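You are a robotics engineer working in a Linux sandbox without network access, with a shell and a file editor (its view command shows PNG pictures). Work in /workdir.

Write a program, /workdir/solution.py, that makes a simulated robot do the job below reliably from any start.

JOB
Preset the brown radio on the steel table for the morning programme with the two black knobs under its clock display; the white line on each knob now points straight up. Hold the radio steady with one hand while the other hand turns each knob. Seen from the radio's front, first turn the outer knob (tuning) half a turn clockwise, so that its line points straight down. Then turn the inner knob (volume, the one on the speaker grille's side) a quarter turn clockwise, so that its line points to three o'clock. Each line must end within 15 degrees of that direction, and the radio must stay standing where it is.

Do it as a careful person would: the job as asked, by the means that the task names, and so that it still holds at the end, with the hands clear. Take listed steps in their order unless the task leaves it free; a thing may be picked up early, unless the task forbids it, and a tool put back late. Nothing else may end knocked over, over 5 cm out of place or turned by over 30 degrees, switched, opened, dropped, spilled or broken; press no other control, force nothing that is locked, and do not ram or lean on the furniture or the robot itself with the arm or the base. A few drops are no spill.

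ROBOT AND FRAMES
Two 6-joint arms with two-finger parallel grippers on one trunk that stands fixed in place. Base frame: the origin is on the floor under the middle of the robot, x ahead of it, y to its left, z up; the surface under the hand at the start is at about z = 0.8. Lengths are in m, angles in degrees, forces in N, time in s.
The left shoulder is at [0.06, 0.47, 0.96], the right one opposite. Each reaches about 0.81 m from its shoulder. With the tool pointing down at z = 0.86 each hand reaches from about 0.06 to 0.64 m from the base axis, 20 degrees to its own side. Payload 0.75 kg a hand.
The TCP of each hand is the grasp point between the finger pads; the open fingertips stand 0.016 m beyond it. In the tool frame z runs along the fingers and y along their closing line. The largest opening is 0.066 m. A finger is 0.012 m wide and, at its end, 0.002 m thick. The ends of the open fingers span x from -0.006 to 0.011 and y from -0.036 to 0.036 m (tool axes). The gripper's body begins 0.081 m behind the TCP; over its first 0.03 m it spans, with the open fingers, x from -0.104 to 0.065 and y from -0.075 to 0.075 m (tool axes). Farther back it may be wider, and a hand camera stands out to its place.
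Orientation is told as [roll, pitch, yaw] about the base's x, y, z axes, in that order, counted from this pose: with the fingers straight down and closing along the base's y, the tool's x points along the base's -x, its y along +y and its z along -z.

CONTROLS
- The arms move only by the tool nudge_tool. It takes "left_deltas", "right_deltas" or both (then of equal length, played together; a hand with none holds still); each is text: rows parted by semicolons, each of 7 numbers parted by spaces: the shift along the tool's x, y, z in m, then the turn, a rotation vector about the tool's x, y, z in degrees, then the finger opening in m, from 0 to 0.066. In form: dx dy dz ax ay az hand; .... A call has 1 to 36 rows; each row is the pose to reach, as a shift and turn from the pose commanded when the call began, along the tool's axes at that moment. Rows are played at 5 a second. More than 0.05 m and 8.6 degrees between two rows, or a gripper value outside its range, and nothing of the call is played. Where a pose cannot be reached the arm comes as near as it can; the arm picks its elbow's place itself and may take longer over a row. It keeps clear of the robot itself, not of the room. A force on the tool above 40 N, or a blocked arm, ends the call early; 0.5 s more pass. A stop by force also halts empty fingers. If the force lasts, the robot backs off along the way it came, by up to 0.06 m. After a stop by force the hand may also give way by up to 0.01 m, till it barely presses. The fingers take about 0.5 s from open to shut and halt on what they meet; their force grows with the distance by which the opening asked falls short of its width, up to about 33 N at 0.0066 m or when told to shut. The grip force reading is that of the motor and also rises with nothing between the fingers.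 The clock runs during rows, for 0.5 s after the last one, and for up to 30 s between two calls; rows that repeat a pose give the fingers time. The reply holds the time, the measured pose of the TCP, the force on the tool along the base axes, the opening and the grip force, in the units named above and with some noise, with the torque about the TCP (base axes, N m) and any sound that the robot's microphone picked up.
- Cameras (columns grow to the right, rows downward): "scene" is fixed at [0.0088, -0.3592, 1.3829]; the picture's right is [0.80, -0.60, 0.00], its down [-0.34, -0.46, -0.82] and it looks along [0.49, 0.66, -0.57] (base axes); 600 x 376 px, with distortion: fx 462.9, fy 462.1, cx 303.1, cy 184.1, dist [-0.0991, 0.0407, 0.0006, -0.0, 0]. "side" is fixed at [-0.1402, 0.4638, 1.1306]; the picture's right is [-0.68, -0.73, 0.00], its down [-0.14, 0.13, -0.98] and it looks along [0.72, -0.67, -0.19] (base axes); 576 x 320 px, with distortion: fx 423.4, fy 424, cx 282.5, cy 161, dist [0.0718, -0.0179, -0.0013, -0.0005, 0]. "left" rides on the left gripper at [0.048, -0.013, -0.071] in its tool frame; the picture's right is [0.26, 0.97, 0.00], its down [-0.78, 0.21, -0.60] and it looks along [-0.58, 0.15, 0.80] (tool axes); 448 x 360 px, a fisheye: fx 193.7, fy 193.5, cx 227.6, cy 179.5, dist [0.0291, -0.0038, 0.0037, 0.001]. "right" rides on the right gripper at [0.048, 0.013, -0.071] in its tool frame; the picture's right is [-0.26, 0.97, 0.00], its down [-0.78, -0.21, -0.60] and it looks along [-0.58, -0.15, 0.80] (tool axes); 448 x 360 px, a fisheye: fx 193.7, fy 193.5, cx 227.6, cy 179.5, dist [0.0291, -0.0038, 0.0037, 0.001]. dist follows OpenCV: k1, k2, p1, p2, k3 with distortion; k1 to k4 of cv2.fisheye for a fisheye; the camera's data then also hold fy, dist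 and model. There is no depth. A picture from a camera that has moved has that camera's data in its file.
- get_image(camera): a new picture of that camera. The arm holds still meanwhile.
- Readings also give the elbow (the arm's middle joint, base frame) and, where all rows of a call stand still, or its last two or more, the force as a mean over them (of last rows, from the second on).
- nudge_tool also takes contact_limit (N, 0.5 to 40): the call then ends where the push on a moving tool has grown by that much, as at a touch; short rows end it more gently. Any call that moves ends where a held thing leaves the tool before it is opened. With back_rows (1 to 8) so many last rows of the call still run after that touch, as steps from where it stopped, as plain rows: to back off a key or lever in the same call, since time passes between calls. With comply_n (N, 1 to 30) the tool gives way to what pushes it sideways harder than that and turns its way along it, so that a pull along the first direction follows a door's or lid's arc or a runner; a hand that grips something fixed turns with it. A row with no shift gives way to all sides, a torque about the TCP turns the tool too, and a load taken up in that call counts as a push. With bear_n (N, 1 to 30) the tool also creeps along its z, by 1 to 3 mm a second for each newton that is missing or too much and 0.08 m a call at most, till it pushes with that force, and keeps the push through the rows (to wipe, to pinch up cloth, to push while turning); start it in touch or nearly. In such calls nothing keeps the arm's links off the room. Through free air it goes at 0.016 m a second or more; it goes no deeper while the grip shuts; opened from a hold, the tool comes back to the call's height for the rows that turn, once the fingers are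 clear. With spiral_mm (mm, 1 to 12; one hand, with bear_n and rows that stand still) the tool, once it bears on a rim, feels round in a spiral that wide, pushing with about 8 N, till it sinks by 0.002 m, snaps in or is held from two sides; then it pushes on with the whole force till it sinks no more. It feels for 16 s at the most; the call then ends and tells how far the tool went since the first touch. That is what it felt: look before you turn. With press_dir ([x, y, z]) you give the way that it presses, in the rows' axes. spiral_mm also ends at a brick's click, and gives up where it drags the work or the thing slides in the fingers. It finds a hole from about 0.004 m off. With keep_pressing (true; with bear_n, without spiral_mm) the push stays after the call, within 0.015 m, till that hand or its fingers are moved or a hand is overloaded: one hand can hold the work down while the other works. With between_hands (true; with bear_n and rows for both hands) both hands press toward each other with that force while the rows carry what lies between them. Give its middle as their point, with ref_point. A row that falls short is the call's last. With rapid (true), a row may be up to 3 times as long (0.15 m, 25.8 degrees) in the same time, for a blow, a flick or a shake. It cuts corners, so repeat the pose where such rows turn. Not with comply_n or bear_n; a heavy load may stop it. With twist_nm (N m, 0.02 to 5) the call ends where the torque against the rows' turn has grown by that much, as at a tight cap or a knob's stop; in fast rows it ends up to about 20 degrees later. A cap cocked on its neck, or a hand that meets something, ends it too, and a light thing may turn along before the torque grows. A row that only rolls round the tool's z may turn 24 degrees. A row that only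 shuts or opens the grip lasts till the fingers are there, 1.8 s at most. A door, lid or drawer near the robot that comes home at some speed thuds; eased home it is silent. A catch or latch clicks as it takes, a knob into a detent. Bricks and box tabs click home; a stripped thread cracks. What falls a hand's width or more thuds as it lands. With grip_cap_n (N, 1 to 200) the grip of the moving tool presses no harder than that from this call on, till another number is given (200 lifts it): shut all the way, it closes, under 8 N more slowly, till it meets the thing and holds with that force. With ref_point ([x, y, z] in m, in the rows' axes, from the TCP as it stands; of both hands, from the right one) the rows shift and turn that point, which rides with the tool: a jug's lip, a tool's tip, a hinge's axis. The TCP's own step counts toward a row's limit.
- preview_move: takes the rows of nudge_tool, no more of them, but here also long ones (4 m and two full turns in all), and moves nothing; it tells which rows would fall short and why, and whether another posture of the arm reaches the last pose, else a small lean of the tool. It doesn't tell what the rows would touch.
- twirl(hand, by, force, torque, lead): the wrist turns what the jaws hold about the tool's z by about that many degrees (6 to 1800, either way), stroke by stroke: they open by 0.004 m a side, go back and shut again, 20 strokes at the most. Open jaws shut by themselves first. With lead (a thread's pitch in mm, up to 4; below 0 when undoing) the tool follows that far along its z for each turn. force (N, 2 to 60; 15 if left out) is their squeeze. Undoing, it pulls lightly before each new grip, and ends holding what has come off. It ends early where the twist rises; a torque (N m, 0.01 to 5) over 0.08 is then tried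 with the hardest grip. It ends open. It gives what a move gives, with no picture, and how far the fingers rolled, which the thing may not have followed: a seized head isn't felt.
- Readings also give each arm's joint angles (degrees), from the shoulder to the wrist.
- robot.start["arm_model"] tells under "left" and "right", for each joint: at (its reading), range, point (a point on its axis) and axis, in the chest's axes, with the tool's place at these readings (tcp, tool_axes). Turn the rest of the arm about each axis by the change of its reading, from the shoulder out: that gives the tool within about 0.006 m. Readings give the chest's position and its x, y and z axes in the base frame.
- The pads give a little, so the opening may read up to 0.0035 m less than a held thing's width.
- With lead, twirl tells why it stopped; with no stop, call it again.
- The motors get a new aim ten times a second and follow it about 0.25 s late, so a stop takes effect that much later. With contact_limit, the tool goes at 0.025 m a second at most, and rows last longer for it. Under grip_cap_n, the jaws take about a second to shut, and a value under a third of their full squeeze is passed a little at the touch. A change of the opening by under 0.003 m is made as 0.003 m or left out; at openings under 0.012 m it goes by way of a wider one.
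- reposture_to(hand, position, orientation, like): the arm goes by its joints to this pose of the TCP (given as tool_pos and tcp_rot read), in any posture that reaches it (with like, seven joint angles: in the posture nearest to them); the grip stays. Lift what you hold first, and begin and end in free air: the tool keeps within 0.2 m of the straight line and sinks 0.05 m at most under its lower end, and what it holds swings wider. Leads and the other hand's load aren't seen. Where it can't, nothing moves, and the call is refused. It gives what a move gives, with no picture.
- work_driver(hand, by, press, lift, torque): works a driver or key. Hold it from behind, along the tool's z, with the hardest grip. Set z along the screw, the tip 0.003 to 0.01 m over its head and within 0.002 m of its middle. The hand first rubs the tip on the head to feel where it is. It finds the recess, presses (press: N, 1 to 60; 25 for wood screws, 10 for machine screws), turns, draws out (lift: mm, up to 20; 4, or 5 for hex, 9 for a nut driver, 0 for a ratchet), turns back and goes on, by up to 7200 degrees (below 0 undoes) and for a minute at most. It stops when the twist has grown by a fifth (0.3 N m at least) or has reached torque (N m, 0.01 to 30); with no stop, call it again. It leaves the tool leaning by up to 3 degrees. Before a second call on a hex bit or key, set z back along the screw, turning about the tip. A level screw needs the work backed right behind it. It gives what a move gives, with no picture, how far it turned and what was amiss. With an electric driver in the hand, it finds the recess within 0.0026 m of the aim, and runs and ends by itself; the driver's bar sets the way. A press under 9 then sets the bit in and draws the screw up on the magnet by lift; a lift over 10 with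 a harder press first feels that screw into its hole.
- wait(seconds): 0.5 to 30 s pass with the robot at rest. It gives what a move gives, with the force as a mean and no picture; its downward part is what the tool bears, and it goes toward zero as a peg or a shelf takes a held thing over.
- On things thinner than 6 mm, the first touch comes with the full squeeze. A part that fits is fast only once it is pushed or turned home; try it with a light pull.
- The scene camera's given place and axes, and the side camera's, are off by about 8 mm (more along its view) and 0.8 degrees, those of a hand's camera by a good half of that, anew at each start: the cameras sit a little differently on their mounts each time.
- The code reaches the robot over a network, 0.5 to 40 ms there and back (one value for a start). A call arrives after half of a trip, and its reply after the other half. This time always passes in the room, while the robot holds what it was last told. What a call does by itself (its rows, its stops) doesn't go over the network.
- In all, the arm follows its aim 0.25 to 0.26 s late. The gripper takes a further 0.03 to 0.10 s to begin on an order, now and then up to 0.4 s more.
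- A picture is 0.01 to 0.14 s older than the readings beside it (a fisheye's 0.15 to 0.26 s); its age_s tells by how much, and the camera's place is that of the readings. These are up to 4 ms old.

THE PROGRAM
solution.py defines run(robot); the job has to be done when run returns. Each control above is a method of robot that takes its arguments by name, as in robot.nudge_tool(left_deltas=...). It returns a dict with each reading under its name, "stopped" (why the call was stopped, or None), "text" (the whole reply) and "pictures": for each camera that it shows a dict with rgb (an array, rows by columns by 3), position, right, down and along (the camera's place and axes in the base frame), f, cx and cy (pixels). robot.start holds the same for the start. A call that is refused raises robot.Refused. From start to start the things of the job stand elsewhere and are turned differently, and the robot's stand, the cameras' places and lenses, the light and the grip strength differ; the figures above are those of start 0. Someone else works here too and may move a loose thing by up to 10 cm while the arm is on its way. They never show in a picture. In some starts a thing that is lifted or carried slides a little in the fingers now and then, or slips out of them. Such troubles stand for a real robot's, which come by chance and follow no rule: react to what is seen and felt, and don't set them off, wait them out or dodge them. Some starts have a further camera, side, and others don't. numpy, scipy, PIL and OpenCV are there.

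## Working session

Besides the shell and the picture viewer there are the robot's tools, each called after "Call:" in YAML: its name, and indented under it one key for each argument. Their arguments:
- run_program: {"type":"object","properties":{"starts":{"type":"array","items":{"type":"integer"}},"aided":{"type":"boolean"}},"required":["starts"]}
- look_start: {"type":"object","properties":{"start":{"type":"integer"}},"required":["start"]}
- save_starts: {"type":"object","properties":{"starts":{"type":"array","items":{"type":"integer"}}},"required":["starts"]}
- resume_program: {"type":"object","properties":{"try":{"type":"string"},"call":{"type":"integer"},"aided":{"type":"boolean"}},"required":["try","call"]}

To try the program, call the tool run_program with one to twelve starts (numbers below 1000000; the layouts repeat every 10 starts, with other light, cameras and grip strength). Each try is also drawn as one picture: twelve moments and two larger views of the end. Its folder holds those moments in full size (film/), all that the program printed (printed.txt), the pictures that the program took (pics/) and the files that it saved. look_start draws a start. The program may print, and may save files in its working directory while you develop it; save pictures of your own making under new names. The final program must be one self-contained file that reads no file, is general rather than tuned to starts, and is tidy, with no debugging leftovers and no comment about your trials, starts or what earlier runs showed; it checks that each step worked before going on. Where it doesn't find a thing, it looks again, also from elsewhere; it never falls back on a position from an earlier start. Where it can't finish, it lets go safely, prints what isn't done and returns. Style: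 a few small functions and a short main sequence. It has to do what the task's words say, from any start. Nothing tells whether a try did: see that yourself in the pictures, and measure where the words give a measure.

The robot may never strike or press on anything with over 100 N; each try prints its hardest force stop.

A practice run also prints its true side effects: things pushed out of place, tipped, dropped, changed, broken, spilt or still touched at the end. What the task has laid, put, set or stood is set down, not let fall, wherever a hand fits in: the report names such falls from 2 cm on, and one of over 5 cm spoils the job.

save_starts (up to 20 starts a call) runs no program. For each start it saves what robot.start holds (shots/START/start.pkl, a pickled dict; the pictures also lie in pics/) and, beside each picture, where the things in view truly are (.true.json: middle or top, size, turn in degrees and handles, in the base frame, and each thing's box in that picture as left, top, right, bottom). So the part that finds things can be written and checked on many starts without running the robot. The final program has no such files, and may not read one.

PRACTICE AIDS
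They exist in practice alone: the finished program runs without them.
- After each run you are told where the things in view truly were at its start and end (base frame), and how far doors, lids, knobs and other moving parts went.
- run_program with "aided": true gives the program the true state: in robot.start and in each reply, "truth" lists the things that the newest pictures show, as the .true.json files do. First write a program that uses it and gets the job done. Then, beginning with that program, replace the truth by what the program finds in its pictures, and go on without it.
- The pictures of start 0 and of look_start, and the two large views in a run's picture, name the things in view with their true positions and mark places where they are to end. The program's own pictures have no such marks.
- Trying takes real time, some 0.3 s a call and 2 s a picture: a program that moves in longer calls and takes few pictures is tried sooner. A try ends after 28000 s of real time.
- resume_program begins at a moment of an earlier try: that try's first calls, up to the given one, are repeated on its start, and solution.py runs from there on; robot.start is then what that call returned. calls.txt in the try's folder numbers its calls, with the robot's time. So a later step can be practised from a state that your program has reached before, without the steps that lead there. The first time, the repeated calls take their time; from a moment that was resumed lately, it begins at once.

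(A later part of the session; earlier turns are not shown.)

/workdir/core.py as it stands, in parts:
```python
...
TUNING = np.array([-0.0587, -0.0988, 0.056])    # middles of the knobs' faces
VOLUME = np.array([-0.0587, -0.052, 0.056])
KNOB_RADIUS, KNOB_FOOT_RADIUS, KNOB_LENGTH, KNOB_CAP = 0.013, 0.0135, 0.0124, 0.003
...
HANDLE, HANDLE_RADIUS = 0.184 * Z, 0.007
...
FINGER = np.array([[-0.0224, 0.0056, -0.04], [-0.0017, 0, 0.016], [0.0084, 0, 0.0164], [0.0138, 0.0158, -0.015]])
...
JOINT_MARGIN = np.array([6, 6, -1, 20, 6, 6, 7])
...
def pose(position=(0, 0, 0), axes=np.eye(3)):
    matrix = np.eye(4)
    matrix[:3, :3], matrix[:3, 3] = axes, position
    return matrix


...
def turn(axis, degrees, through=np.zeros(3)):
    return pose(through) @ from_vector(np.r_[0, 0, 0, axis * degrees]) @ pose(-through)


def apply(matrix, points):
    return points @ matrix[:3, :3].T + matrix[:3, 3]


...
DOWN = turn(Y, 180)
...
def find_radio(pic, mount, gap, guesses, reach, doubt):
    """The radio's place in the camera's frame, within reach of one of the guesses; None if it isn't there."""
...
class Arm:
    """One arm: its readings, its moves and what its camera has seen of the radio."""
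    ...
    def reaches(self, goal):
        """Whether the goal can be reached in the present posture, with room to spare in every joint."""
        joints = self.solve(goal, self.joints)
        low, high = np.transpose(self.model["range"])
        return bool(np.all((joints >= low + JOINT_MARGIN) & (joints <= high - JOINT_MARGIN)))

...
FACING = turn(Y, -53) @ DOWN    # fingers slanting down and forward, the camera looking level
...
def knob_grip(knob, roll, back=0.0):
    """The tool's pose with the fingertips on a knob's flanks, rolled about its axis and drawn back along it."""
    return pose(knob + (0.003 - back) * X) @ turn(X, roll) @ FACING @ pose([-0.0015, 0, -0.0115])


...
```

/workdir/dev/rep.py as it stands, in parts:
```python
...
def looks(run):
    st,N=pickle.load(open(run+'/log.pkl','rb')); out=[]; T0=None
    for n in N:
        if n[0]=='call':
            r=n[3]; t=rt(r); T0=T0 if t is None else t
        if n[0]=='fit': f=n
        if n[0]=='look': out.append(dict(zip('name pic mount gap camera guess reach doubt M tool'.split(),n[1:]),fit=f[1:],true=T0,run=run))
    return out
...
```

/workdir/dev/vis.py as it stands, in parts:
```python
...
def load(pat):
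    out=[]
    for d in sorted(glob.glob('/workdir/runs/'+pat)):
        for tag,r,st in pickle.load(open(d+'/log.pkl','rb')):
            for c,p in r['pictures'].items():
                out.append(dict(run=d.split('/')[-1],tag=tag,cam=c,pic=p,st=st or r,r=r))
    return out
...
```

Call:
run_program:
  starts: [27,24]
  aided: true

```text
start 27: the program ran to its end; ended at 166 s after 149 calls; force stops 0; side effects: none; picture: runs/007_start27/film.png
truly, at the start (base frame, m): kitchen radio middle [0.54, 0.11, 0.896], turned -86.0 degrees; kitchen radio tuning knob middle [0.496, 0.008, 0.856], turned to 0.0 degrees (shut 0.0, open 270.0); kitchen radio volume knob middle [0.492, 0.055, 0.856], turned to 0.0 degrees (shut 0.0, open 270.0); fresh persimmon slice middle [0.435, -0.1, 0.806], turned 90.0 degrees; fresh persimmon slice middle [0.435, -0.175, 0.806], turned 90.0 degrees; fresh persimmon slice middle [0.435, -0.025, 0.806], turned 90.0 degrees; fresh persimmon slice middle [0.435, 0.05, 0.806], turned 90.0 degrees; dehydrator dial middle [0.605, -0.22, 1.038], turned to -0.0 degrees (shut 0.0, open 100.0); dehydrator door middle [0.624, -0.082, 0.9], turned to 0.0 degrees (shut 0.0, open 100.0); dried jujube middle [0.475, 0.3, 0.809], turned -140.0 degrees; dried jujube middle [0.479, 0.347, 0.808], turned -155.0 degrees; dried jujube middle [0.475, 0.4, 0.809], turned -180.0 degrees; kitchen tongs middle [0.4, 0.465, 0.815], turned 94.0 degrees; radish end middle [0.465, -0.4, 0.81], turned 90.0 degrees; tea brewer start key middle [0.625, 0.302, 0.827], slid to -0.0 (shut 0.0, open 0.003); brewing jug lid middle [0.745, 0.33, 1.005], turned 90.0 degrees
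truly, at the end (base frame, m): kitchen radio middle [0.544, 0.111, 0.896], turned -88.0 degrees; kitchen radio tuning knob middle [0.496, 0.01, 0.856], turned to 180.0 degrees (shut 0.0, open 270.0); kitchen radio volume knob middle [0.494, 0.057, 0.856], turned to 89.6 degrees (shut 0.0, open 270.0); fresh persimmon slice middle [0.435, 0.05, 0.806], turned 90.0 degrees; fresh persimmon slice middle [0.435, -0.025, 0.806], turned 90.0 degrees; fresh persimmon slice middle [0.435, -0.1, 0.806], turned 90.0 degrees; fresh persimmon slice middle [0.435, -0.175, 0.806], turned 90.0 degrees; dehydrator door middle [0.624, -0.082, 0.9], turned to 0.0 degrees (shut 0.0, open 100.0); dried jujube middle [0.475, 0.3, 0.809], turned -140.0 degrees; brewing jug lid middle [0.745, 0.33, 1.005], turned 90.0 degrees; tea brewer start key middle [0.625, 0.302, 0.827], slid to -0.0 (shut 0.0, open 0.003); dried jujube middle [0.479, 0.347, 0.808], turned -155.0 degrees; earthen brewing jug middle [0.745, 0.306, 0.924], turned -90.0 degrees; dried jujube middle [0.475, 0.4, 0.809], turned -180.0 degrees; dehydrator dial middle [0.605, -0.22, 1.038], turned to -0.0 degrees (shut 0.0, open 100.0); herbal tea brewer middle [0.738, 0.33, 0.831], turned -90.0 degrees
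truly, parts that move: kitchen radio tuning knob turns from 0 (shut) to 270 (open) degrees: 0 at the start, 0 to 180.8 on the way, 180 at the end; kitchen radio volume knob turns from 0 (shut) to 270 (open) degrees: 0 at the start, 0 to 89.6 on the way, 89.6 at the end; dehydrator dial turns from 0 (shut) to 100 (open) degrees: -0 at the start, -0 to -0 on the way, -0 at the end; dehydrator door turns from 0 (shut) to 100 (open) degrees: 0 at the start, 0 to 0 on the way, 0 at the end; tea brewer start key slides from 0 (shut) to 3 (open) mm: -0 at the start, -0 to -0 on the way, -0 at the end
179.60573797127316 90.50847073830995

start 24: the program ran to its end; ended at 208 s after 203 calls; force stops 0; side effects: none; picture: runs/007_start24/film.png
truly, at the start (base frame, m): kitchen radio middle [0.539, 0.094, 0.896], turned -97.0 degrees; kitchen radio tuning knob middle [0.476, 0.002, 0.856], turned to 0.0 degrees (shut 0.0, open 270.0); kitchen radio volume knob middle [0.482, 0.048, 0.856], turned to 0.0 degrees (shut 0.0, open 270.0); fresh persimmon slice middle [0.435, -0.1, 0.806], turned 90.0 degrees; fresh persimmon slice middle [0.435, -0.175, 0.806], turned 90.0 degrees; fresh persimmon slice middle [0.435, -0.025, 0.806], turned 90.0 degrees; fresh persimmon slice middle [0.435, 0.05, 0.806], turned 90.0 degrees; dehydrator dial middle [0.605, -0.22, 1.038], turned to -0.0 degrees (shut 0.0, open 100.0); dehydrator door middle [0.624, -0.082, 0.9], turned to 0.0 degrees (shut 0.0, open 100.0); dried jujube middle [0.475, 0.3, 0.809], turned -140.0 degrees; radish end middle [0.465, -0.4, 0.81], turned 90.0 degrees; dried jujube middle [0.479, 0.347, 0.808], turned -155.0 degrees; dried jujube middle [0.475, 0.4, 0.809], turned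 180.0 degrees; kitchen tongs middle [0.4, 0.465, 0.815], turned 94.0 degrees; radish end middle [0.465, -0.47, 0.81], turned 130.0 degrees; tea brewer start key middle [0.625, 0.302, 0.827], slid to -0.0 (shut 0.0, open 0.003)
truly, at the end (base frame, m): kitchen radio middle [0.541, 0.093, 0.896], turned -98.0 degrees; kitchen radio tuning knob middle [0.476, 0.002, 0.856], turned to 180.0 degrees (shut 0.0, open 270.0); kitchen radio volume knob middle [0.483, 0.048, 0.856], turned to 90.5 degrees (shut 0.0, open 270.0); fresh persimmon slice middle [0.435, 0.05, 0.806], turned 90.0 degrees; fresh persimmon slice middle [0.435, -0.025, 0.806], turned 90.0 degrees; fresh persimmon slice middle [0.435, -0.1, 0.806], turned 90.0 degrees; fresh persimmon slice middle [0.435, -0.175, 0.806], turned 90.0 degrees; dehydrator door middle [0.624, -0.082, 0.9], turned to 0.0 degrees (shut 0.0, open 100.0); brewing jug lid middle [0.745, 0.33, 1.005], turned 90.0 degrees; dried jujube middle [0.475, 0.3, 0.809], turned -140.0 degrees; tea brewer start key middle [0.625, 0.302, 0.827], slid to -0.0 (shut 0.0, open 0.003); earthen brewing jug middle [0.745, 0.306, 0.924], turned -90.0 degrees; dried jujube middle [0.479, 0.347, 0.808], turned -155.0 degrees; dried jujube middle [0.475, 0.4, 0.809], turned 180.0 degrees; herbal tea brewer middle [0.739, 0.33, 0.831], turned -90.0 degrees; dehydrator dial middle [0.605, -0.22, 1.038], turned to -0.0 degrees (shut 0.0, open 100.0)
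truly, parts that move: kitchen radio tuning knob turns from 0 (shut) to 270 (open) degrees: 0 at the start, 0 to 180.1 on the way, 180 at the end; kitchen radio volume knob turns from 0 (shut) to 270 (open) degrees: 0 at the start, 0 to 91 on the way, 90.5 at the end; dehydrator dial turns from 0 (shut) to 100 (open) degrees: -0 at the start, -0 to -0 on the way, -0 at the end; dehydrator door turns from 0 (shut) to 100 (open) degrees: 0 at the start, 0 to 0 on the way, 0 at the end; tea brewer start key slides from 0 (shut) to 3 (open) mm: -0 at the start, -0 to -0 on the way, -0 at the end
178.26365460160466 90.69372467491053
```

```bash
cd /workdir && python3 dev/rep.py runs/007_start27 -v | cut -c1-170 | head -75
```

```text
   move l t=5 [-1.4  0.0 -0.9] dq [ 0.2 -0.2  0.2  0.2 -0.2 -0.2] F [ 2.5 -0.1  7.7] gap 0.066 0.0  
mount left [-0.1  0.0 -0.1]
   move r t=10 [-1.6 -3.0  5.6] dq [ 0.1 -1.2  0.1  0.2 -0.1 -0.3] F [ 6.1 12.0  1.1] gap 0.066 0.0  
mount right [0.1 0.1 0.1]
   move r t=13 [ 0.4  0.7 -1.4] dq [ 0.1  0.4 -0.1 -0.5  0.2  0.3] F [ -1.2 -15.6  -1.4] gap 0.066 0.1  
 0 r 208 0.79 ok est-true [-1.4  5.3 -2.7] [ 1.2 -0.9 -0.2] tcp [-284.8 -122.5  205.4] | true [540.0 110.0] 4 0.0 0.0
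   move r t=18 [-0.3  0.0  1.6] dq [ 0.1 -0.3  0.2 -0.4 -0.1  0.4] F [ 0.5 15.1 -3.1] gap 0.066 0.1  
 1 r 190 0.75 ok est-true [-0.3  5.6 -2.5] [ 1.3 -0.2 -0.1] tcp [-303.4 -192.4  186.9] | true [540.0 110.0] 4 0.0 0.0
   move l t=23 [ 0.1  1.1 -1.9] dq [-0.2  0.1  0.1  0.3  0.1 -0.7] F [-10.9   8.1  -7.0] gap 0.066 0.0  
 2 l 113 0.57 ok est-true [ 1.0  1.0 -7.2] [ 2.5  0.8 -1.2] tcp [-144.7   93.1  239.8] | true [540.0 110.0] 4 0.0 0.0
   move l t=24 [ 0.0 -0.2 -1.3] dq [-0.0  0.3 -0.2  0.1  0.3  0.1] F [-3.3  1.2  4.5] gap 0.042 0.0  
 3 l 113 0.58 ok est-true [ 1.2 -0.0 -6.5] [ 2.6  0.7 -1.1] tcp [-131.7   82.6  205.2] | true [540.0 110.0] 4 0.0 0.0
   move l t=26 [ 0.5 -1.0 -0.5] dq [-0.1  0.1 -0.0  0.6 -0.3 -0.5] F [-12.9   8.2  -6.2] gap 0.042 0.1  
 4 l  66 0.53 ok est-true [ 1.6  0.7 -4.0] [ 2.7  1.2 -1.0] tcp [-81.7  69.9 218.8] | true [540.0 110.0] 4 0.0 0.0
   move l t=28 [ 0.5 -0.6 -1.1] dq [ 0.1  0.1  0.0 -0.2 -0.2  0.3] F [-15.3   8.3  -6.4] gap 0.042 0.1  
 5 l  41 0.85 ok est-true [ 2.8  0.1 -4.1] [ 2.4  1.1 -1.4] tcp [-37.3  56.2 221.4] | true [540.0 110.0] 4 0.0 0.0
   move l t=29 [-0.3 -0.2 -0.8] dq [ 0.0  0.1 -0.1  0.0  0.2 -0.0] F [-16.4   8.8  -5.3] gap 0.042 0.0  
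   move l t=31 [-0.1  0.5 -0.5] dq [-0.1  0.1 -0.1  0.3  0.2 -0.0] F [-14.9   9.9  -2.8] gap 0.042 0.0  
   held 0.0113 [ 0.4 -0.2 -0.4]
 6 r 196 0.77 ok est-true [-1.3  5.1 -1.5] [ 1.3 -0.0 -0.1] tcp [-303.7 -192.0  185.2] | true [541.0 110.0] 4 0.0 0.0
   move r t=35 [ 0.1 -0.7 -1.6] dq [-0.0  0.2 -0.1  0.2  0.1 -0.3] F [ -7.6 -15.2   1.9] gap 0.066 0.1  
 7 r 166 0.78 ok est-true [-1.8  3.9 -1.6] [1.2 0.3 0.0] tcp [-153.7  -98.1  102.1] | true [541.0 110.0] 4 0.0 0.0
   range -25 35
   move r t=37 [ 0.4  1.1 -0.9] dq [ 0.0  0.4 -0.8  0.7  0.4 -0.7] F [ -8.9 -14.8   3.4] gap 0.036 0.1  
 8 r 102 0.67 ok est-true [-2.2  2.6 -1.0] [ 1.1  0.5 -0.4] tcp [-103.1  -96.8   62.4] | true [541.0 110.0] 4 0.0 0.0
   angle 0.7748
   move r t=40 [-0.6 -1.3 -6.0] dq [-0.1  0.4  0.1  0.4 -0.4 -0.1] F [ 8.6 14.4 -9.3] gap 0.036 0.0  
 9 r 105 0.62 ok est-true [-3.5  1.3 -2.2] [0.8 1.2 0.3] tcp [ -85.4 -103.2   57.6] | true [541.0 110.0] 4 0.0 0.0
   move r t=41 [-0.5 -0.7 -3.2] dq [-0.1  0.2 -0.0  0.6 -0.3 -0.8] F [  7.5  14.3 -10.6] gap 0.036 0.0  
10 r 110 0.64 ok est-true [-3.1  0.9 -1.0] [0.9 1.4 0.3] tcp [ -86.8 -103.7   58.2] | true [541.0 110.0] 4 -0.0 -0.0
   move r t=44 [ 1.2 -0.4  1.4] dq [-0.1 -0.2  0.3 -0.3 -0.3  0.3] F [-10.1 -24.4   2.9] gap 0.036 0.1  
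11 r  79 0.59 ok est-true [-0.9  3.2 -0.4] [1.2 0.7 0.1] tcp [-86.8 -98.2  64.6] | true [541.0 110.0] 4 0.0 0.0
   move r t=46 [ 0.5 -0.1  0.8] dq [ 0.0 -0.2  0.5 -0.5 -0.3  0.3] F [ -9.3 -23.4   3.6] gap 0.036 0.1  
12 r  82 0.61 ok est-true [-0.7  3.2 -0.0] [1.2 0.5 0.0] tcp [-85.7 -95.4  63.8] | true [541.0 110.0] 4 0.0 0.0
   move r t=47 [0.3 0.8 0.3] dq [-0.0  0.1 -0.4  0.2 -0.0 -0.2] F [-13.6 -27.0   3.3] gap 0.036 0.0  
13 r  70 0.57 ok est-true [-1.6  3.3 -0.1] [ 1.0  0.2 -0.0] tcp [-63.7 -94.7  63.7] | true [542.0 110.0] 4 -0.0 -0.0
   closed 0.027 [-2.2 -2.4 -1.0]
   move r t=54 [-1.1  1.3 -0.8] dq [ 0.2  0.1 -0.0 -0.3  0.0  1.0] F [ 9.0 16.5 -7.9] gap 0.0269 19.2  
   move r t=57 [ 0.1 -0.8 -3.5] dq [-0.2  0.2  0.1 -0.5 -0.4  0.7] F [ 10.4  13.5 -10.3] gap 0.0359 0.0  
14 r 111 0.64 ok est-true [-3.0 -0.2 -2.2] [0.8 1.0 0.6] tcp [ -82.9 -102.9   60.9] | true [542.0 111.0] 3 61.3 0.0
   angle 61.5529
   move r t=58 [ 0.4 -0.5 -1.4] dq [-0.0  0.2 -0.0 -0.0  0.2  0.3] F [  6.4   7.6 -10.1] gap 0.0359 0.0  
15 r 108 0.63 ok est-true [-2.8  0.2 -2.4] [0.8 1.1 0.6] tcp [ -85.8 -104.4   61.6] | true [542.0 111.0] 3 61.3 0.0
   move r t=61 [ 0.2 -0.2  1.7] dq [-0.0 -0.0 -0.3  0.3  0.3 -0.5] F [-10.3 -25.1   4.3] gap 0.0359 0.0  
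16 r  87 0.64 ok est-true [-0.6  2.2 -0.6] [1.1 0.5 0.3] tcp [-87.9 -97.7  63.6] | true [542.0 111.0] 3 61.3 0.0
   move r t=63 [ 0.4 -0.6  0.1] dq [-0.0  0.1 -0.3  0.0  0.3  0.1] F [ -9.8 -23.9   3.9] gap 0.0359 0.1  
17 r  83 0.63 ok est-true [-0.2  2.1 -1.1] [1.1 0.1 0.3] tcp [-85.9 -95.9  64.1] | true [542.0 111.0] 3 61.3 0.0
   move r t=64 [-1.1  0.5 -0.8] dq [ 0.1  0.1 -0.1  0.2  0.1  0.0] F [-12.9 -26.1   4.1] gap 0.0359 0.0  
18 r  75 0.61 ok est-true [-0.1  2.6 -1.1] [ 1.1 -0.1  0.1] tcp [-65.1 -95.3  62.6] | true [542.0 111.0] 3 61.3 0.0
   closed 0.0268 [-2.4 -2.1 -1.3]
   move r t=70 [-0.9  0.3 -0.1] dq [ 0.1 -0.0  0.1  0.0  0.1  0.2] F [11.4 18.4 -9.3] gap 0.0267 19.2  
   move r t=73 [-1.5 -0.2 -2.4] dq [ 0.0  0.0  0.3 -0.5 -0.3  0.4] F [10.8 13.9 -9.2] gap 0.0357 0.0  
19 r 118 0.66 ok est-true [-3.9  1.0 -3.4] [ 0.8  0.6 -0.1] tcp [ -84.8 -101.9   62.3] | true [543.0 111.0] 3 119.8 0.0
   angle 120.137
   move r t=74 [-1.7 -1.3 -2.1] dq [ 0.1 -0.0  0.5 -0.6  0.1  0.8] F [11.2 13.9 -8.9] gap 0.0357 0.0  
20 r 111 0.63 ok est-true [-4.0  1.1 -3.6] [ 0.9  0.6 -0.2] tcp [ -87.5 -104.9   60.8] | true [543.0 111.0] 3 119.8 0.0
   move r t=78 [0.3 0.3 1.1] dq [-0.1 -0.1 -0.3  0.4  0.0 -0.7] F [-10.7 -25.3   2.4] gap 0.0357 0.0  
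21 r  86 0.63 ok est-true [-2.2  3.3 -1.8] [ 1.2  0.0 -0.3] tcp [-87.5 -97.3  62.9] | true [543.0 111.0] 3 119.8 0.0
   move r t=79 [0.5 1.5 1.0] dq [-0.0  0.3 -1.0  0.5  0.2 -1.0] F [-13.6 -28.5   2.9] gap 0.0357 0.0  
22 r  70 0.57 ok est-true [-0.8  3.3 -1.8] [ 0.9 -0.6 -0.3] tcp [-64.7 -94.0  64.5] | true [543.0 111.0] 3 119.8 0.0
   closed 0.0265 [-1.8 -2.3 -1.9]
   move r t=86 [-1.7  0.8  0.9] dq [ 0.2 -0.2  0.2  0.0 -0.0  0.5] F [ 8.3 14.9 -6.7] gap 0.0264 18.8  
   move r t=89 [-0.6 -1.1 -2.0] dq [-0.1 -0.0  0.2  0.6 -0.4 -0.4] F [10.3 13.5 -9.5] gap 0.0364 0.1  
23 r 119 0.67 ok est-true [-3.6  1.4 -3.2] [ 0.8  0.5 -0.3] tcp [ -83.9 -102.6   61.5] | true [543.0 111.0] 3 180.6 0.0
   angle 180.4141
   range -5 25
   move r t=92 [-1.0  0.1  1.1] dq [ 0.1 -0.2  0.3 -0.3 -0.0  0.3] F [ -5.7 -17.7   3.7] gap 0.0364 0.0  
24 r 116 0.69 ok est-true [-2.6  3.3 -2.6] [ 1.2  0.1 -0.5] tcp [-106.1  -53.9   64.7] | true [543.0 111.0] 3 180.5 0.0
   angle -0.0418
   move r t=93 [-0.9 -2.1 -5.5] dq [ 0.1  0.4  0.2 -0.1  0.4  0.2] F [ 9.7 22.5 -7.8] gap 0.0364 0.1  
25 r 123 0.67 ok est-true [-2.6  2.6 -2.3] [ 1.2  0.1 -0.3] tcp [-86.8 -55.8  58.0] | true [543.0 111.0] 3 180.4 0.0
   move r t=95 [ 0.3 -1.1 -3.3] dq [-0.1  0.2  0.1 -0.1 -0.1 -0.3] F [ 9.6 22.3 -6.4] gap 0.0364 0.0  
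26 r 119 0.65 ok est-true [-1.6  2.9 -2.0] [1.4 0.1 0.0] tcp [-86.4 -55.7  59.9] | true [543.0 111.0] 3 180.4 0.0
   move r t=97 [-0.0  0.3  3.2] dq [ 0.0 -0.6  0.8 -0.3 -0.5  0.7] F [-11.4 -26.9   3.0] gap 0.0364 0.0  
27 r 107 0.63 ok est-true [-1.8  3.1 -2.4] [ 1.2 -0.2 -0.4] tcp [-86.2 -51.4  68.1] | true [543.0 111.0] 3 180.3 0.0
```

View /workdir/runs/007_start27/film.png

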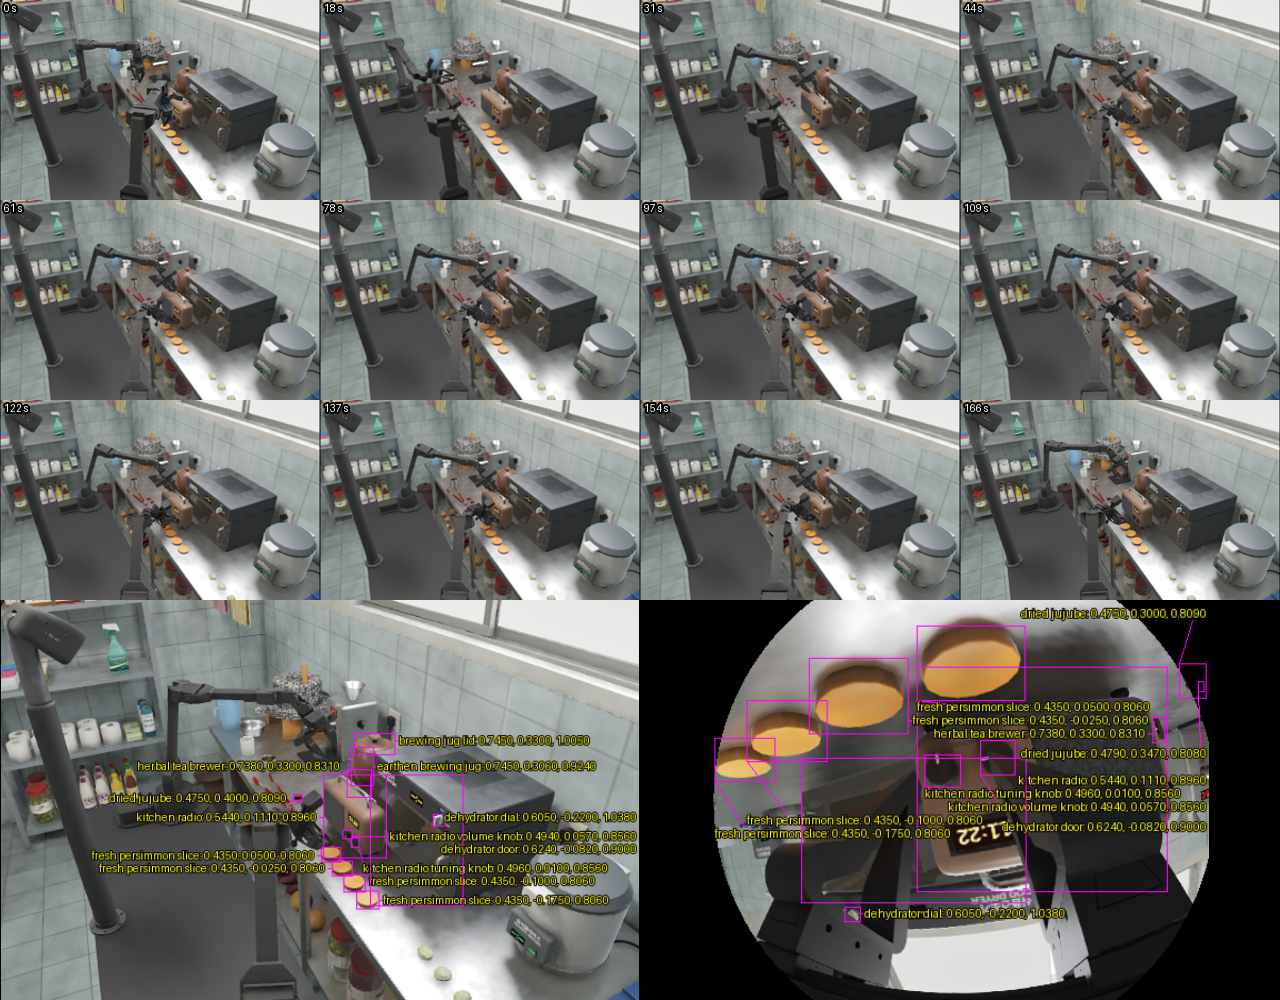

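```bash
cd /workdir && python3 dev/rep.py runs/007_start24 | cut -c1-150 | awk '{ if ($1=="angle"||$1=="closed"||$1=="range"||$1=="held") print; else print $1,$2,$3,$4,$5,$(NF-4),$(NF-3),$(NF-2),$(NF-1),$NF}' | paste -sd'|' | sed 's/| *closed/\n closed/g' | cut -c1-420; python3 - <<'EOF'
import pickle,numpy as np
st,N=pickle.load(open('/workdir/runs/007_start24/log.pkl','rb'))
print(st['arm_model']['right']['range'])
for n in N:
    if n[0]=='call': last=n[3]
    if n[0]=='closed': print(last['right_joint angles'],last['left_joint angles'],last['left_finger_gap'])
EOF
```

```text
mount left [ 0.3 -0.2 left [ 0.3 -0.2 -0.0]|mount right [0.1 0.1 0.1] mount right [0.1 0.1 0.1]|0 r 176 0.67 ok [539.0 94.0] -7 0.0 0.0|1 r 184 0.72 ok [539.0 94.0] -7 0.0 0.0|2 l 111 0.56 ok [539.0 94.0] -7 0.0 0.0|3 l 107 0.56 ok [539.0 94.0] -7 0.0 0.0|4 l 105 0.55 ok [539.0 94.0] -7 0.0 0.0|5 l 66 0.56 ok [539.0 94.0] -7 0.0 0.0|6 l 38 0.81 ok [539.0 94.0] -7 0.0 0.0|   held 0.0116 [-0.5 -0.7 -0.5]|7 r 174 0.67 o
 closed 0.0267 [-8.8  1.5 -5.0]|15 r 107 0.65 ok [540.0 93.0] -8 45.3 0.0|16 r 101 0.59 ok [540.0 93.0] -8 45.3 0.0|   angle 46.7106|17 r 103 0.59 ok [540.0 93.0] -8 45.3 0.0|18 r 76 0.56 ok [540.0 93.0] -8 45.3 0.0|19 r 75 0.57 ok [540.0 93.0] -8 45.3 0.0|20 r 67 0.54 ok [540.0 93.0] -8 45.3 0.0|21 r 58 0.48 ok [540.0 93.0] -8 45.3 0.0|22 r 62 0.53 ok [540.0 93.0] -8 45.3 0.0|23 r 61 0.54 ok [540.0 93.0] -8 45.3 0.0
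 closed 0.0267 [-8.9  2.3 -4.0]|26 r 108 0.64 ok [540.0 93.0] -8 90.3 0.0|27 r 110 0.63 ok [540.0 93.0] -8 90.3 0.0|   angle 91.7184|28 r 112 0.64 ok [540.0 93.0] -8 90.2 0.0|29 r 68 0.51 ok [540.0 93.0] -8 90.2 0.0|30 r 76 0.56 ok [540.0 93.0] -8 90.2 0.0|31 r 70 0.56 ok [540.0 93.0] -8 90.2 0.0|32 r 65 0.54 ok [540.0 93.0] -8 90.1 0.0|33 r 64 0.54 ok [540.0 93.0] -8 90.1 0.0|34 r 63 0.53 ok [540.0 93.0] -8 90.1 0.0
 closed 0.0262 [-8.4  1.5 -4.5]|37 r 101 0.60 ok [540.0 92.0] -8 134.5 0.0|38 r 104 0.59 ok [540.0 92.0] -8 134.5 0.0|   angle 134.9419|39 r 109 0.63 ok [540.0 92.0] -8 134.5 0.0|40 r 76 0.59 ok [540.0 92.0] -8 134.5 0.0|41 r 74 0.55 ok [540.0 92.0] -8 134.5 0.0|42 r 63 0.50 ok [540.0 92.0] -8 134.5 0.0|43 r 65 0.53 ok [540.0 92.0] -8 134.5 0.0
 closed 0.0262 [-8.7  1.6 -4.8]|44 r 98 0.59 ok [540.0 92.0] -8 180.1 0.0|45 r 106 0.61 ok [540.0 92.0] -8 180.1 0.0|   angle 180.7157|   range 5 25|46 r 104 0.61 ok [540.0 92.0] -8 180.1 0.0|47 r 94 0.56 ok [540.0 92.0] -8 180.0 0.0|   angle 0.0813|48 r 107 0.62 ok [540.0 92.0] -8 180.0 0.0|49 r 107 0.63 ok [540.0 92.0] -8 180.0 0.0|50 r 101 0.59 ok [540.0 92.0] -8 180.0 0.0|51 r 74 0.52 ok [540.0 92.0] -8 180.0 0.0
 closed 0.027 [-3.6  1.4 -1.8]|52 r 91 0.57 ok [540.0 93.0] -8 180.0 21.1|53 r 115 0.63 ok [540.0 93.0] -8 180.0 21.1|   angle 21.0041|54 r 109 0.61 ok [540.0 93.0] -8 180.0 21.1|55 r 101 0.58 ok [540.0 92.0] -8 180.0 21.1|56 r 100 0.58 ok [540.0 92.0] -8 180.0 21.1|57 r 72 0.52 ok [540.0 92.0] -8 180.0 21.1|58 r 67 0.48 ok [540.0 92.0] -8 180.0 21.1|59 r 69 0.50 ok [540.0 92.0] -8 180.0 21.1
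 closed 0.0267 [-3.3  1.1 -1.4]|60 r 98 0.61 ok [541.0 93.0] -8 180.0 39.1|61 r 117 0.65 ok [541.0 93.0] -8 180.0 39.1|   angle 38.8587|62 r 110 0.62 ok [541.0 93.0] -8 180.0 39.1|63 r 102 0.59 ok [541.0 93.0] -8 180.0 39.1|64 r 96 0.57 ok [541.0 93.0] -8 180.0 39.1|65 r 95 0.59 ok [541.0 93.0] -8 180.0 39.1|66 r 69 0.49 ok [541.0 93.0] -8 180.0 39.1|67 r 72 0.51 ok [541.0 93.0] -8 180.0 39.1
 closed 0.0267 [-2.8  1.0 -1.5]|68 r 94 0.60 ok [541.0 93.0] -8 179.8 56.9|69 r 110 0.61 ok [541.0 93.0] -8 179.9 56.9|   angle 58.0462|70 r 108 0.61 ok [541.0 93.0] -8 179.9 56.9|71 r 100 0.58 ok [541.0 93.0] -8 179.9 56.9|72 r 108 0.62 ok [541.0 93.0] -8 179.9 56.9|73 r 101 0.59 ok [541.0 93.0] -8 179.9 56.9|74 r 72 0.49 ok [541.0 93.0] -8 179.9 56.9
 closed 0.0265 [-3.3  1.3 -1.8]|75 r 99 0.61 ok [541.0 93.0] -8 180.0 75.9|76 r 117 0.66 ok [541.0 93.0] -8 180.0 75.9|   angle 76.2074|77 r 111 0.63 ok [541.0 93.0] -8 180.0 75.9|78 r 94 0.56 ok [541.0 93.0] -8 180.0 75.9|79 r 72 0.51 ok [541.0 93.0] -8 180.0 75.9|80 r 73 0.52 ok [541.0 93.0] -8 180.0 75.9
 closed 0.027 [-2.2  0.7 -1.4]|81 r 90 0.59 ok [541.0 93.0] -8 180.0 90.7|82 r 109 0.64 ok [541.0 93.0] -8 180.0 90.6|   angle 91.6956|83 r 108 0.55 ok [541.0 93.0] -8 180.0 90.5|   angle 178.2637|   angle 90.6937
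[[-175.0, 175.0], [-104.0, 70.0], [0.0, 0.0], [2.0, 178.0], [-175.0, 175.0], [-105.0, 126.0], [-175.0, 175.0]]
[65.9, 61.3, 0.0, 41.9, -58.1, 74.5, 79.1] [29.0, 27.2, 0.0, 71.4, 20.4, 52.2, -79.6] 0.0116
[66.1, 61.7, 0.0, 42.1, -58.7, 75.0, 80.3] [29.1, 27.3, 0.0, 71.3, 20.5, 52.1, -79.6] 0.0116
[66.2, 61.7, 0.0, 41.3, -58.7, 75.6, 80.0] [29.1, 27.4, 0.0, 71.3, 20.5, 52.1, -79.6] 0.0116
[66.2, 62.5, 0.0, 41.2, -58.7, 75.9, 80.1] [29.2, 27.4, 0.0, 71.3, 20.5, 52.0, -79.6] 0.0116
[66.2, 62.5, 0.0, 39.3, -57.1, 64.4, 94.6] [29.1, 27.4, 0.0, 71.3, 20.5, 52.0, -79.6] 0.0116
[66.2, 62.7, 0.0, 39.0, -57.7, 64.6, 95.2] [29.1, 27.4, 0.0, 71.3, 20.5, 52.0, -79.6] 0.0116
[66.2, 63.2, 0.0, 38.1, -57.5, 65.1, 94.9] [29.1, 27.4, 0.0, 71.3, 20.4, 52.0, -79.6] 0.0116
[66.2, 63.0, 0.0, 38.3, -56.8, 64.9, 94.2] [29.1, 27.4, 0.0, 71.3, 20.4, 52.0, -79.6] 0.0116
[66.3, 63.3, 0.0, 38.0, -57.2, 65.3, 94.4] [29.1, 27.4, 0.0, 71.3, 20.5, 52.0, -79.6] 0.0116
```

```bash
cd /workdir && cat > dev/t6.py <<'EOF'
"false accepts when the radio has been moved: perturb the guess"
import sys; sys.path.insert(0,'dev'); sys.path.insert(0,'.')
from rep import *
import core,time
F=[]
core.note=lambda *a:F.append(a[1:])
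rng=np.random.default_rng(int(sys.argv[1])); out=[]
for run in sys.argv[2:]:
    L=[d for d in looks(run) if d['M'] is not None]
    for i,d in enumerate(L[:12]):
        for k in range(6):
            a=rng.uniform(0,6.28) if k%2 else rng.choice([1,-1])*1.57+rng.normal()*.1; r=rng.uniform(.015,.1)
            g=d['M']@pose([r*np.cos(a),r*np.sin(a),0])@turn(Z,rng.normal()*5*(k>2))
            for reach,doubt in((.008,.7),(.025,2),(.05,4)):
                find_radio(d['pic'],d['mount'],d['gap'],[g],reach,doubt); M,m,s=F[-1]
                e=norm(apply(M,TUNING if d['name']=='right' else HANDLE)-apply(d['M'],TUNING if d['name']=='right' else HANDLE))
                out.append((d['name']=='right',i,d['fit'][1],d['fit'][2],r,reach,e,m,s))
np.save('/tmp/fp%s.npy'%sys.argv[1],np.array(out))
EOF
export OMP_NUM_THREADS=1; (time python3 dev/t6.py 1 runs/007_start24 runs/006_start20) 2>&1 | grep real & python3 dev/t6.py 2 runs/007_start27 runs/006_start27; wait; python3 - <<'EOF'
import numpy as np
np.set_printoptions(precision=3,suppress=True,linewidth=200)
A=np.vstack([np.load('/tmp/fp%d.npy'%i) for i in(1,2)])
for h in(0,1):
  for reach in(.008,.025,.05):
    B=A[(A[:,0]==h)&(A[:,5]==reach)]; bad=B[B[:,6]>.005]; good=B[B[:,6]<=.005]
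    print(h,reach,len(B),'bad',len(bad),'share pct',np.percentile(bad[:,8],[50,90,97,100]),'accepted',((bad[:,7]>25)&(bad[:,8]>.35)).sum(),'good',len(good),good[:,8].min() if len(good) else '')
bad=A[(A[:,6]>.005)&(A[:,8]>.3)]; print(bad[np.argsort(-bad[:,8])][:30])
EOF
```

```text
real	0m39.662s
0 0.008 144 bad 140 share pct [0.123 0.477 0.679 0.722] accepted 17 good 4 0.443831269205124
0 0.025 144 bad 118 share pct [0.338 0.641 0.817 0.854] accepted 35 good 26 0.43305370460934545
0 0.05 144 bad 89 share pct [0.402 0.838 0.878 0.902] accepted 36 good 55 0.46272806053390564
1 0.008 144 bad 137 share pct [0.159 0.304 0.504 0.718] accepted 7 good 7 0.33501293918522057
1 0.025 144 bad 97 share pct [0.251 0.325 0.348 0.39 ] accepted 3 good 47 0.5484691473772558
1 0.05 144 bad 53 share pct [0.27  0.336 0.36  0.366] accepted 4 good 91 0.350130794726157
[[ 0.     6.    30.144  0.591  0.029  0.05   0.01  44.192  0.902]
 [ 0.     6.    30.144  0.591  0.034  0.05   0.01  44.165  0.901]
 [ 0.     9.    35.04   0.701  0.018  0.05   0.017 37.907  0.882]
 [ 0.     5.    41.886  0.855  0.02   0.05   0.006 42.074  0.877]
 [ 0.     5.    26.285  0.505  0.033  0.05   0.011 43.556  0.871]
 [ 0.     6.    30.144  0.591  0.068  0.05   0.019 42.623  0.87 ]
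 [ 0.     7.    26.808  0.536  0.032  0.05   0.014 39.648  0.862]
 [ 0.     6.    35.256  0.691  0.019  0.025  0.02  41.844  0.854]
 [ 0.     6.    35.256  0.691  0.019  0.05   0.02  41.484  0.847]
 [ 0.     7.    36.305  0.712  0.056  0.05   0.018 37.834  0.841]
 [ 0.     9.    35.04   0.701  0.028  0.025  0.015 35.223  0.839]
 [ 0.     6.    35.256  0.691  0.072  0.05   0.022 40.214  0.838]
 [ 0.     5.    25.048  0.482  0.068  0.05   0.021 41.8    0.836]
 [ 0.     5.    26.285  0.505  0.059  0.05   0.005 41.422  0.828]
 [ 0.     5.    25.048  0.482  0.073  0.05   0.022 40.566  0.828]
 [ 0.     6.    38.084  0.81   0.046  0.05   0.01  38.064  0.827]
 [ 0.     7.    26.808  0.536  0.035  0.025  0.011 36.361  0.826]
 [ 0.     6.    38.084  0.81   0.042  0.05   0.012 39.61   0.825]
 [ 0.     6.    35.256  0.691  0.052  0.05   0.024 39.362  0.82 ]
 [ 0.     5.    41.886  0.855  0.02   0.025  0.008 38.491  0.819]
 [ 0.     5.    41.886  0.855  0.033  0.05   0.008 40.098  0.818]
 [ 0.     6.    30.144  0.591  0.034  0.025  0.012 39.924  0.815]
 [ 0.     6.    38.084  0.81   0.024  0.025  0.01  36.983  0.804]
 [ 0.     6.    30.144  0.591  0.029  0.025  0.012 39.245  0.801]
 [ 0.     9.    35.04   0.701  0.018  0.025  0.018 33.968  0.79 ]
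 [ 0.     5.    26.285  0.505  0.033  0.025  0.015 38.161  0.779]
 [ 0.     8.    34.771  0.49   0.05   0.05   0.021 32.635  0.777]
 [ 0.     7.    36.305  0.712  0.061  0.05   0.02  35.693  0.776]
 [ 0.     6.    38.084  0.81   0.065  0.05   0.02  36.175  0.77 ]
 [ 0.     5.    41.886  0.855  0.033  0.025  0.014 36.57   0.762]]
```

```bash
cd /workdir && cat > dev/t7.py <<'EOF'
import sys; sys.path.insert(0,'dev'); sys.path.insert(0,'.')
import core,pickle,json,glob
from core import *
class R: start=pickle.load(open('shots/0/start.pkl','rb'))
a=Arm(R,'right'); a.joints=np.array([60,50,0,70,-60,60,90.])
def grip(knob,roll,pitch): return pose(knob+.003*X)@turn(X,roll)@turn(Y,-pitch)@DOWN@pose([-.0015,0,-.0115])
P=[]
for s in range(10):
    t=[t for t in json.load(open(glob.glob('shots/%d/pics/*scene.true.json'%s)[0])) if 1] if 0 else None
    j=json.load(open(glob.glob('shots/%d/pics/*scene.true.json'%s)[0])); j=j if isinstance(j,list) else j.get('things',j)
    t=next(t for t in j if t['name']=='kitchen radio'); P.append((*t['centre'][:2],t['yaw']+90))
P+=[(.58,.15,0),(.6,.1,0),(.55,.18,0),(.6,.18,0),(.4,-.05,0)]
for m in(6,4):
  core.JOINT_MARGIN[1]=m; print('margin',m)
  for p in P:
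    T=pose([p[0],p[1],.8])@turn(Z,p[2]); o=[]
    for pitch in(45,53,60,65):
        s=''
        for k in(TUNING,VOLUME):
            r=[r for r in range(-45,61,5) if a.reaches(T@grip(k,r,pitch))]
            s+='%9s'%('%d..%d'%(r[0],r[-1]) if r else '-')
        o.append(s)
    print('%-24s'%str(p),' |'.join(o))
EOF
python3 dev/t7.py
```

```text
margin 6
(0.455, 0.066, -2.0)       -45..35  -25..35 |  -45..30  -30..35 |  -45..30  -35..35 |  -45..25  -40..30
(0.477, 0.042, 1.0)        -45..30  -35..35 |  -45..30  -45..30 |  -45..25  -45..30 |  -45..25  -45..30
(0.532, -0.023, -4.0)      -45..30  -45..30 |  -45..25  -45..30 |  -45..25  -45..30 |  -45..20  -45..25
(0.569, 0.035, -1.0)       -35..35  -20..40 |  -45..30  -25..35 |  -45..30  -30..35 |  -45..25  -35..35
(0.539, 0.094, -7.0)       -10..40    5..45 |  -15..40    5..45 |  -20..35    5..45 |  -20..35    5..45
(0.505, 0.076, -3.0)       -30..35  -10..40 |  -35..35  -15..40 |  -45..30  -20..35 |  -45..30  -20..35
(0.486, 0.019, -1.0)       -45..30  -40..35 |  -45..25  -45..30 |  -45..25  -45..30 |  -45..25  -45..30
(0.54, 0.11, 4.0)          -20..40    0..40 |  -25..35   -5..40 |  -35..35  -10..40 |  -40..30  -10..40
(0.506, 0.111, 1.0)        -20..35   -5..40 |  -30..35   -5..40 |  -35..35  -10..40 |  -40..30  -10..40
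(0.494, 0.13, 5.0)         -20..35   -5..40 |  -30..35   -5..40 |  -35..35  -10..40 |  -40..30  -10..40
(0.58, 0.15, 0)             10..45   30..50 |    5..45   30..50 |    5..45   35..50 |   10..40   50..50
(0.6, 0.1, 0)               -5..40   15..45 |  -10..40   10..45 |  -15..35   10..45 |  -15..35   15..45
(0.55, 0.18, 0)             15..45   35..55 |   15..45   40..55 |   15..45   55..55 |   20..45        -
(0.6, 0.18, 0)              25..50   60..60 |   30..50        - |   30..50        - |   40..50        -
(0.4, -0.05, 0)            -45..20  -45..25 |  -45..20  -45..20 |  -45..15  -45..20 |  -45..15  -45..20
margin 4
(0.455, 0.066, -2.0)       -45..35  -25..35 |  -45..30  -30..35 |  -45..30  -40..35 |  -45..25  -45..30
(0.477, 0.042, 1.0)        -45..30  -40..35 |  -45..30  -45..30 |  -45..25  -45..30 |  -45..25  -45..30
(0.532, -0.023, -4.0)      -45..30  -45..30 |  -45..25  -45..30 |  -45..25  -45..30 |  -45..20  -45..25
(0.569, 0.035, -1.0)       -40..35  -20..40 |  -45..30  -25..35 |  -45..30  -35..35 |  -45..25  -40..35
(0.539, 0.094, -7.0)       -15..40    5..45 |  -20..40    0..45 |  -20..35    0..45 |  -25..35    5..45
(0.505, 0.076, -3.0)       -30..35  -15..40 |  -40..35  -20..40 |  -45..30  -20..35 |  -45..30  -25..35
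(0.486, 0.019, -1.0)       -45..30  -45..35 |  -45..25  -45..30 |  -45..25  -45..30 |  -45..25  -45..30
(0.54, 0.11, 4.0)          -20..40   -5..40 |  -30..35  -10..40 |  -35..35  -10..40 |  -40..30  -15..40
(0.506, 0.111, 1.0)        -25..35   -5..40 |  -30..35  -10..40 |  -35..35  -10..40 |  -45..30  -15..40
(0.494, 0.13, 5.0)         -25..35   -5..40 |  -30..35  -10..40 |  -40..35  -15..40 |  -45..30  -15..40
(0.58, 0.15, 0)             10..45   25..50 |    5..45   25..50 |    5..45   30..50 |    5..40   40..50
(0.6, 0.1, 0)               -5..40   10..45 |  -10..40   10..45 |  -15..35   10..45 |  -20..35   10..45
(0.55, 0.18, 0)             15..45   35..55 |   10..45   35..55 |   10..45   45..55 |   15..45        -
(0.6, 0.18, 0)              25..50   50..60 |   25..50        - |   30..50        - |   35..50        -
(0.4, -0.05, 0)            -45..20  -45..25 |  -45..20  -45..20 |  -45..15  -45..20 |  -45..15  -45..20
```

```bash
cd /workdir && cat > dev/t8.py <<'EOF'
import sys; sys.path.insert(0,'dev'); sys.path.insert(0,'.')
from core import *
np.set_printoptions(precision=1,suppress=True,linewidth=200,floatmode='fixed')
def clear(roll,gap,depth):
    T=pose(VOLUME+depth*X)@turn(X,roll)@FACING@pose([-.0015,0,-.0115]); best=1
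    for side in(1,-1):
        for a,b in(([.0084,.002,.0164],[.0138,.0158,-.015]),([-.002,.002,.016],[-.011,.0158,-.015])):
            P=apply(T,(np.linspace(a,b,40)+Y*gap/2)*[1,side,1])-TUNING
            r=np.hypot(P[:,1],P[:,2])-KNOB_RADIUS; d=np.maximum(-P[:,0]-.002,0)
            best=min(best,np.where(d>0,np.hypot(np.maximum(r,0),d),r).min())
    return best*1e3
R=range(-45,56,10); print(list(R))
for gap,depth in((.042,.0042),(.036,.003),(.034,.003),(.027,.003)): print(gap,depth,np.array([clear(r,gap,depth) for r in R]))
T=knob_grip(VOLUME,0); print(apply(T,FINGER)*1e3-VOLUME*1e3)
EOF
python3 dev/t8.py
```

```text
[-45, -35, -25, -15, -5, 5, 15, 25, 35, 45, 55]
0.042 0.0042 [13.6 10.9  8.9  7.2  6.9  6.0  1.2 -0.9  0.0  2.5  6.8]
0.036 0.003 [14.9 13.0 11.3 10.2 10.2  8.6  4.3  1.9  1.9  3.7  6.9]
0.034 0.003 [15.4 13.7 12.1 11.1 11.1  9.5  5.2  2.5  2.3  3.8  6.8]
0.027 0.003 [17.3 16.2 15.0 14.3 14.2 12.6  8.4  5.1  3.9  4.5  6.6]
[[-23.7   5.6  50.1]
 [  8.5   0.0  -0.2]
 [  2.8   0.0  -8.5]
 [-25.6  15.8   6.1]]
```

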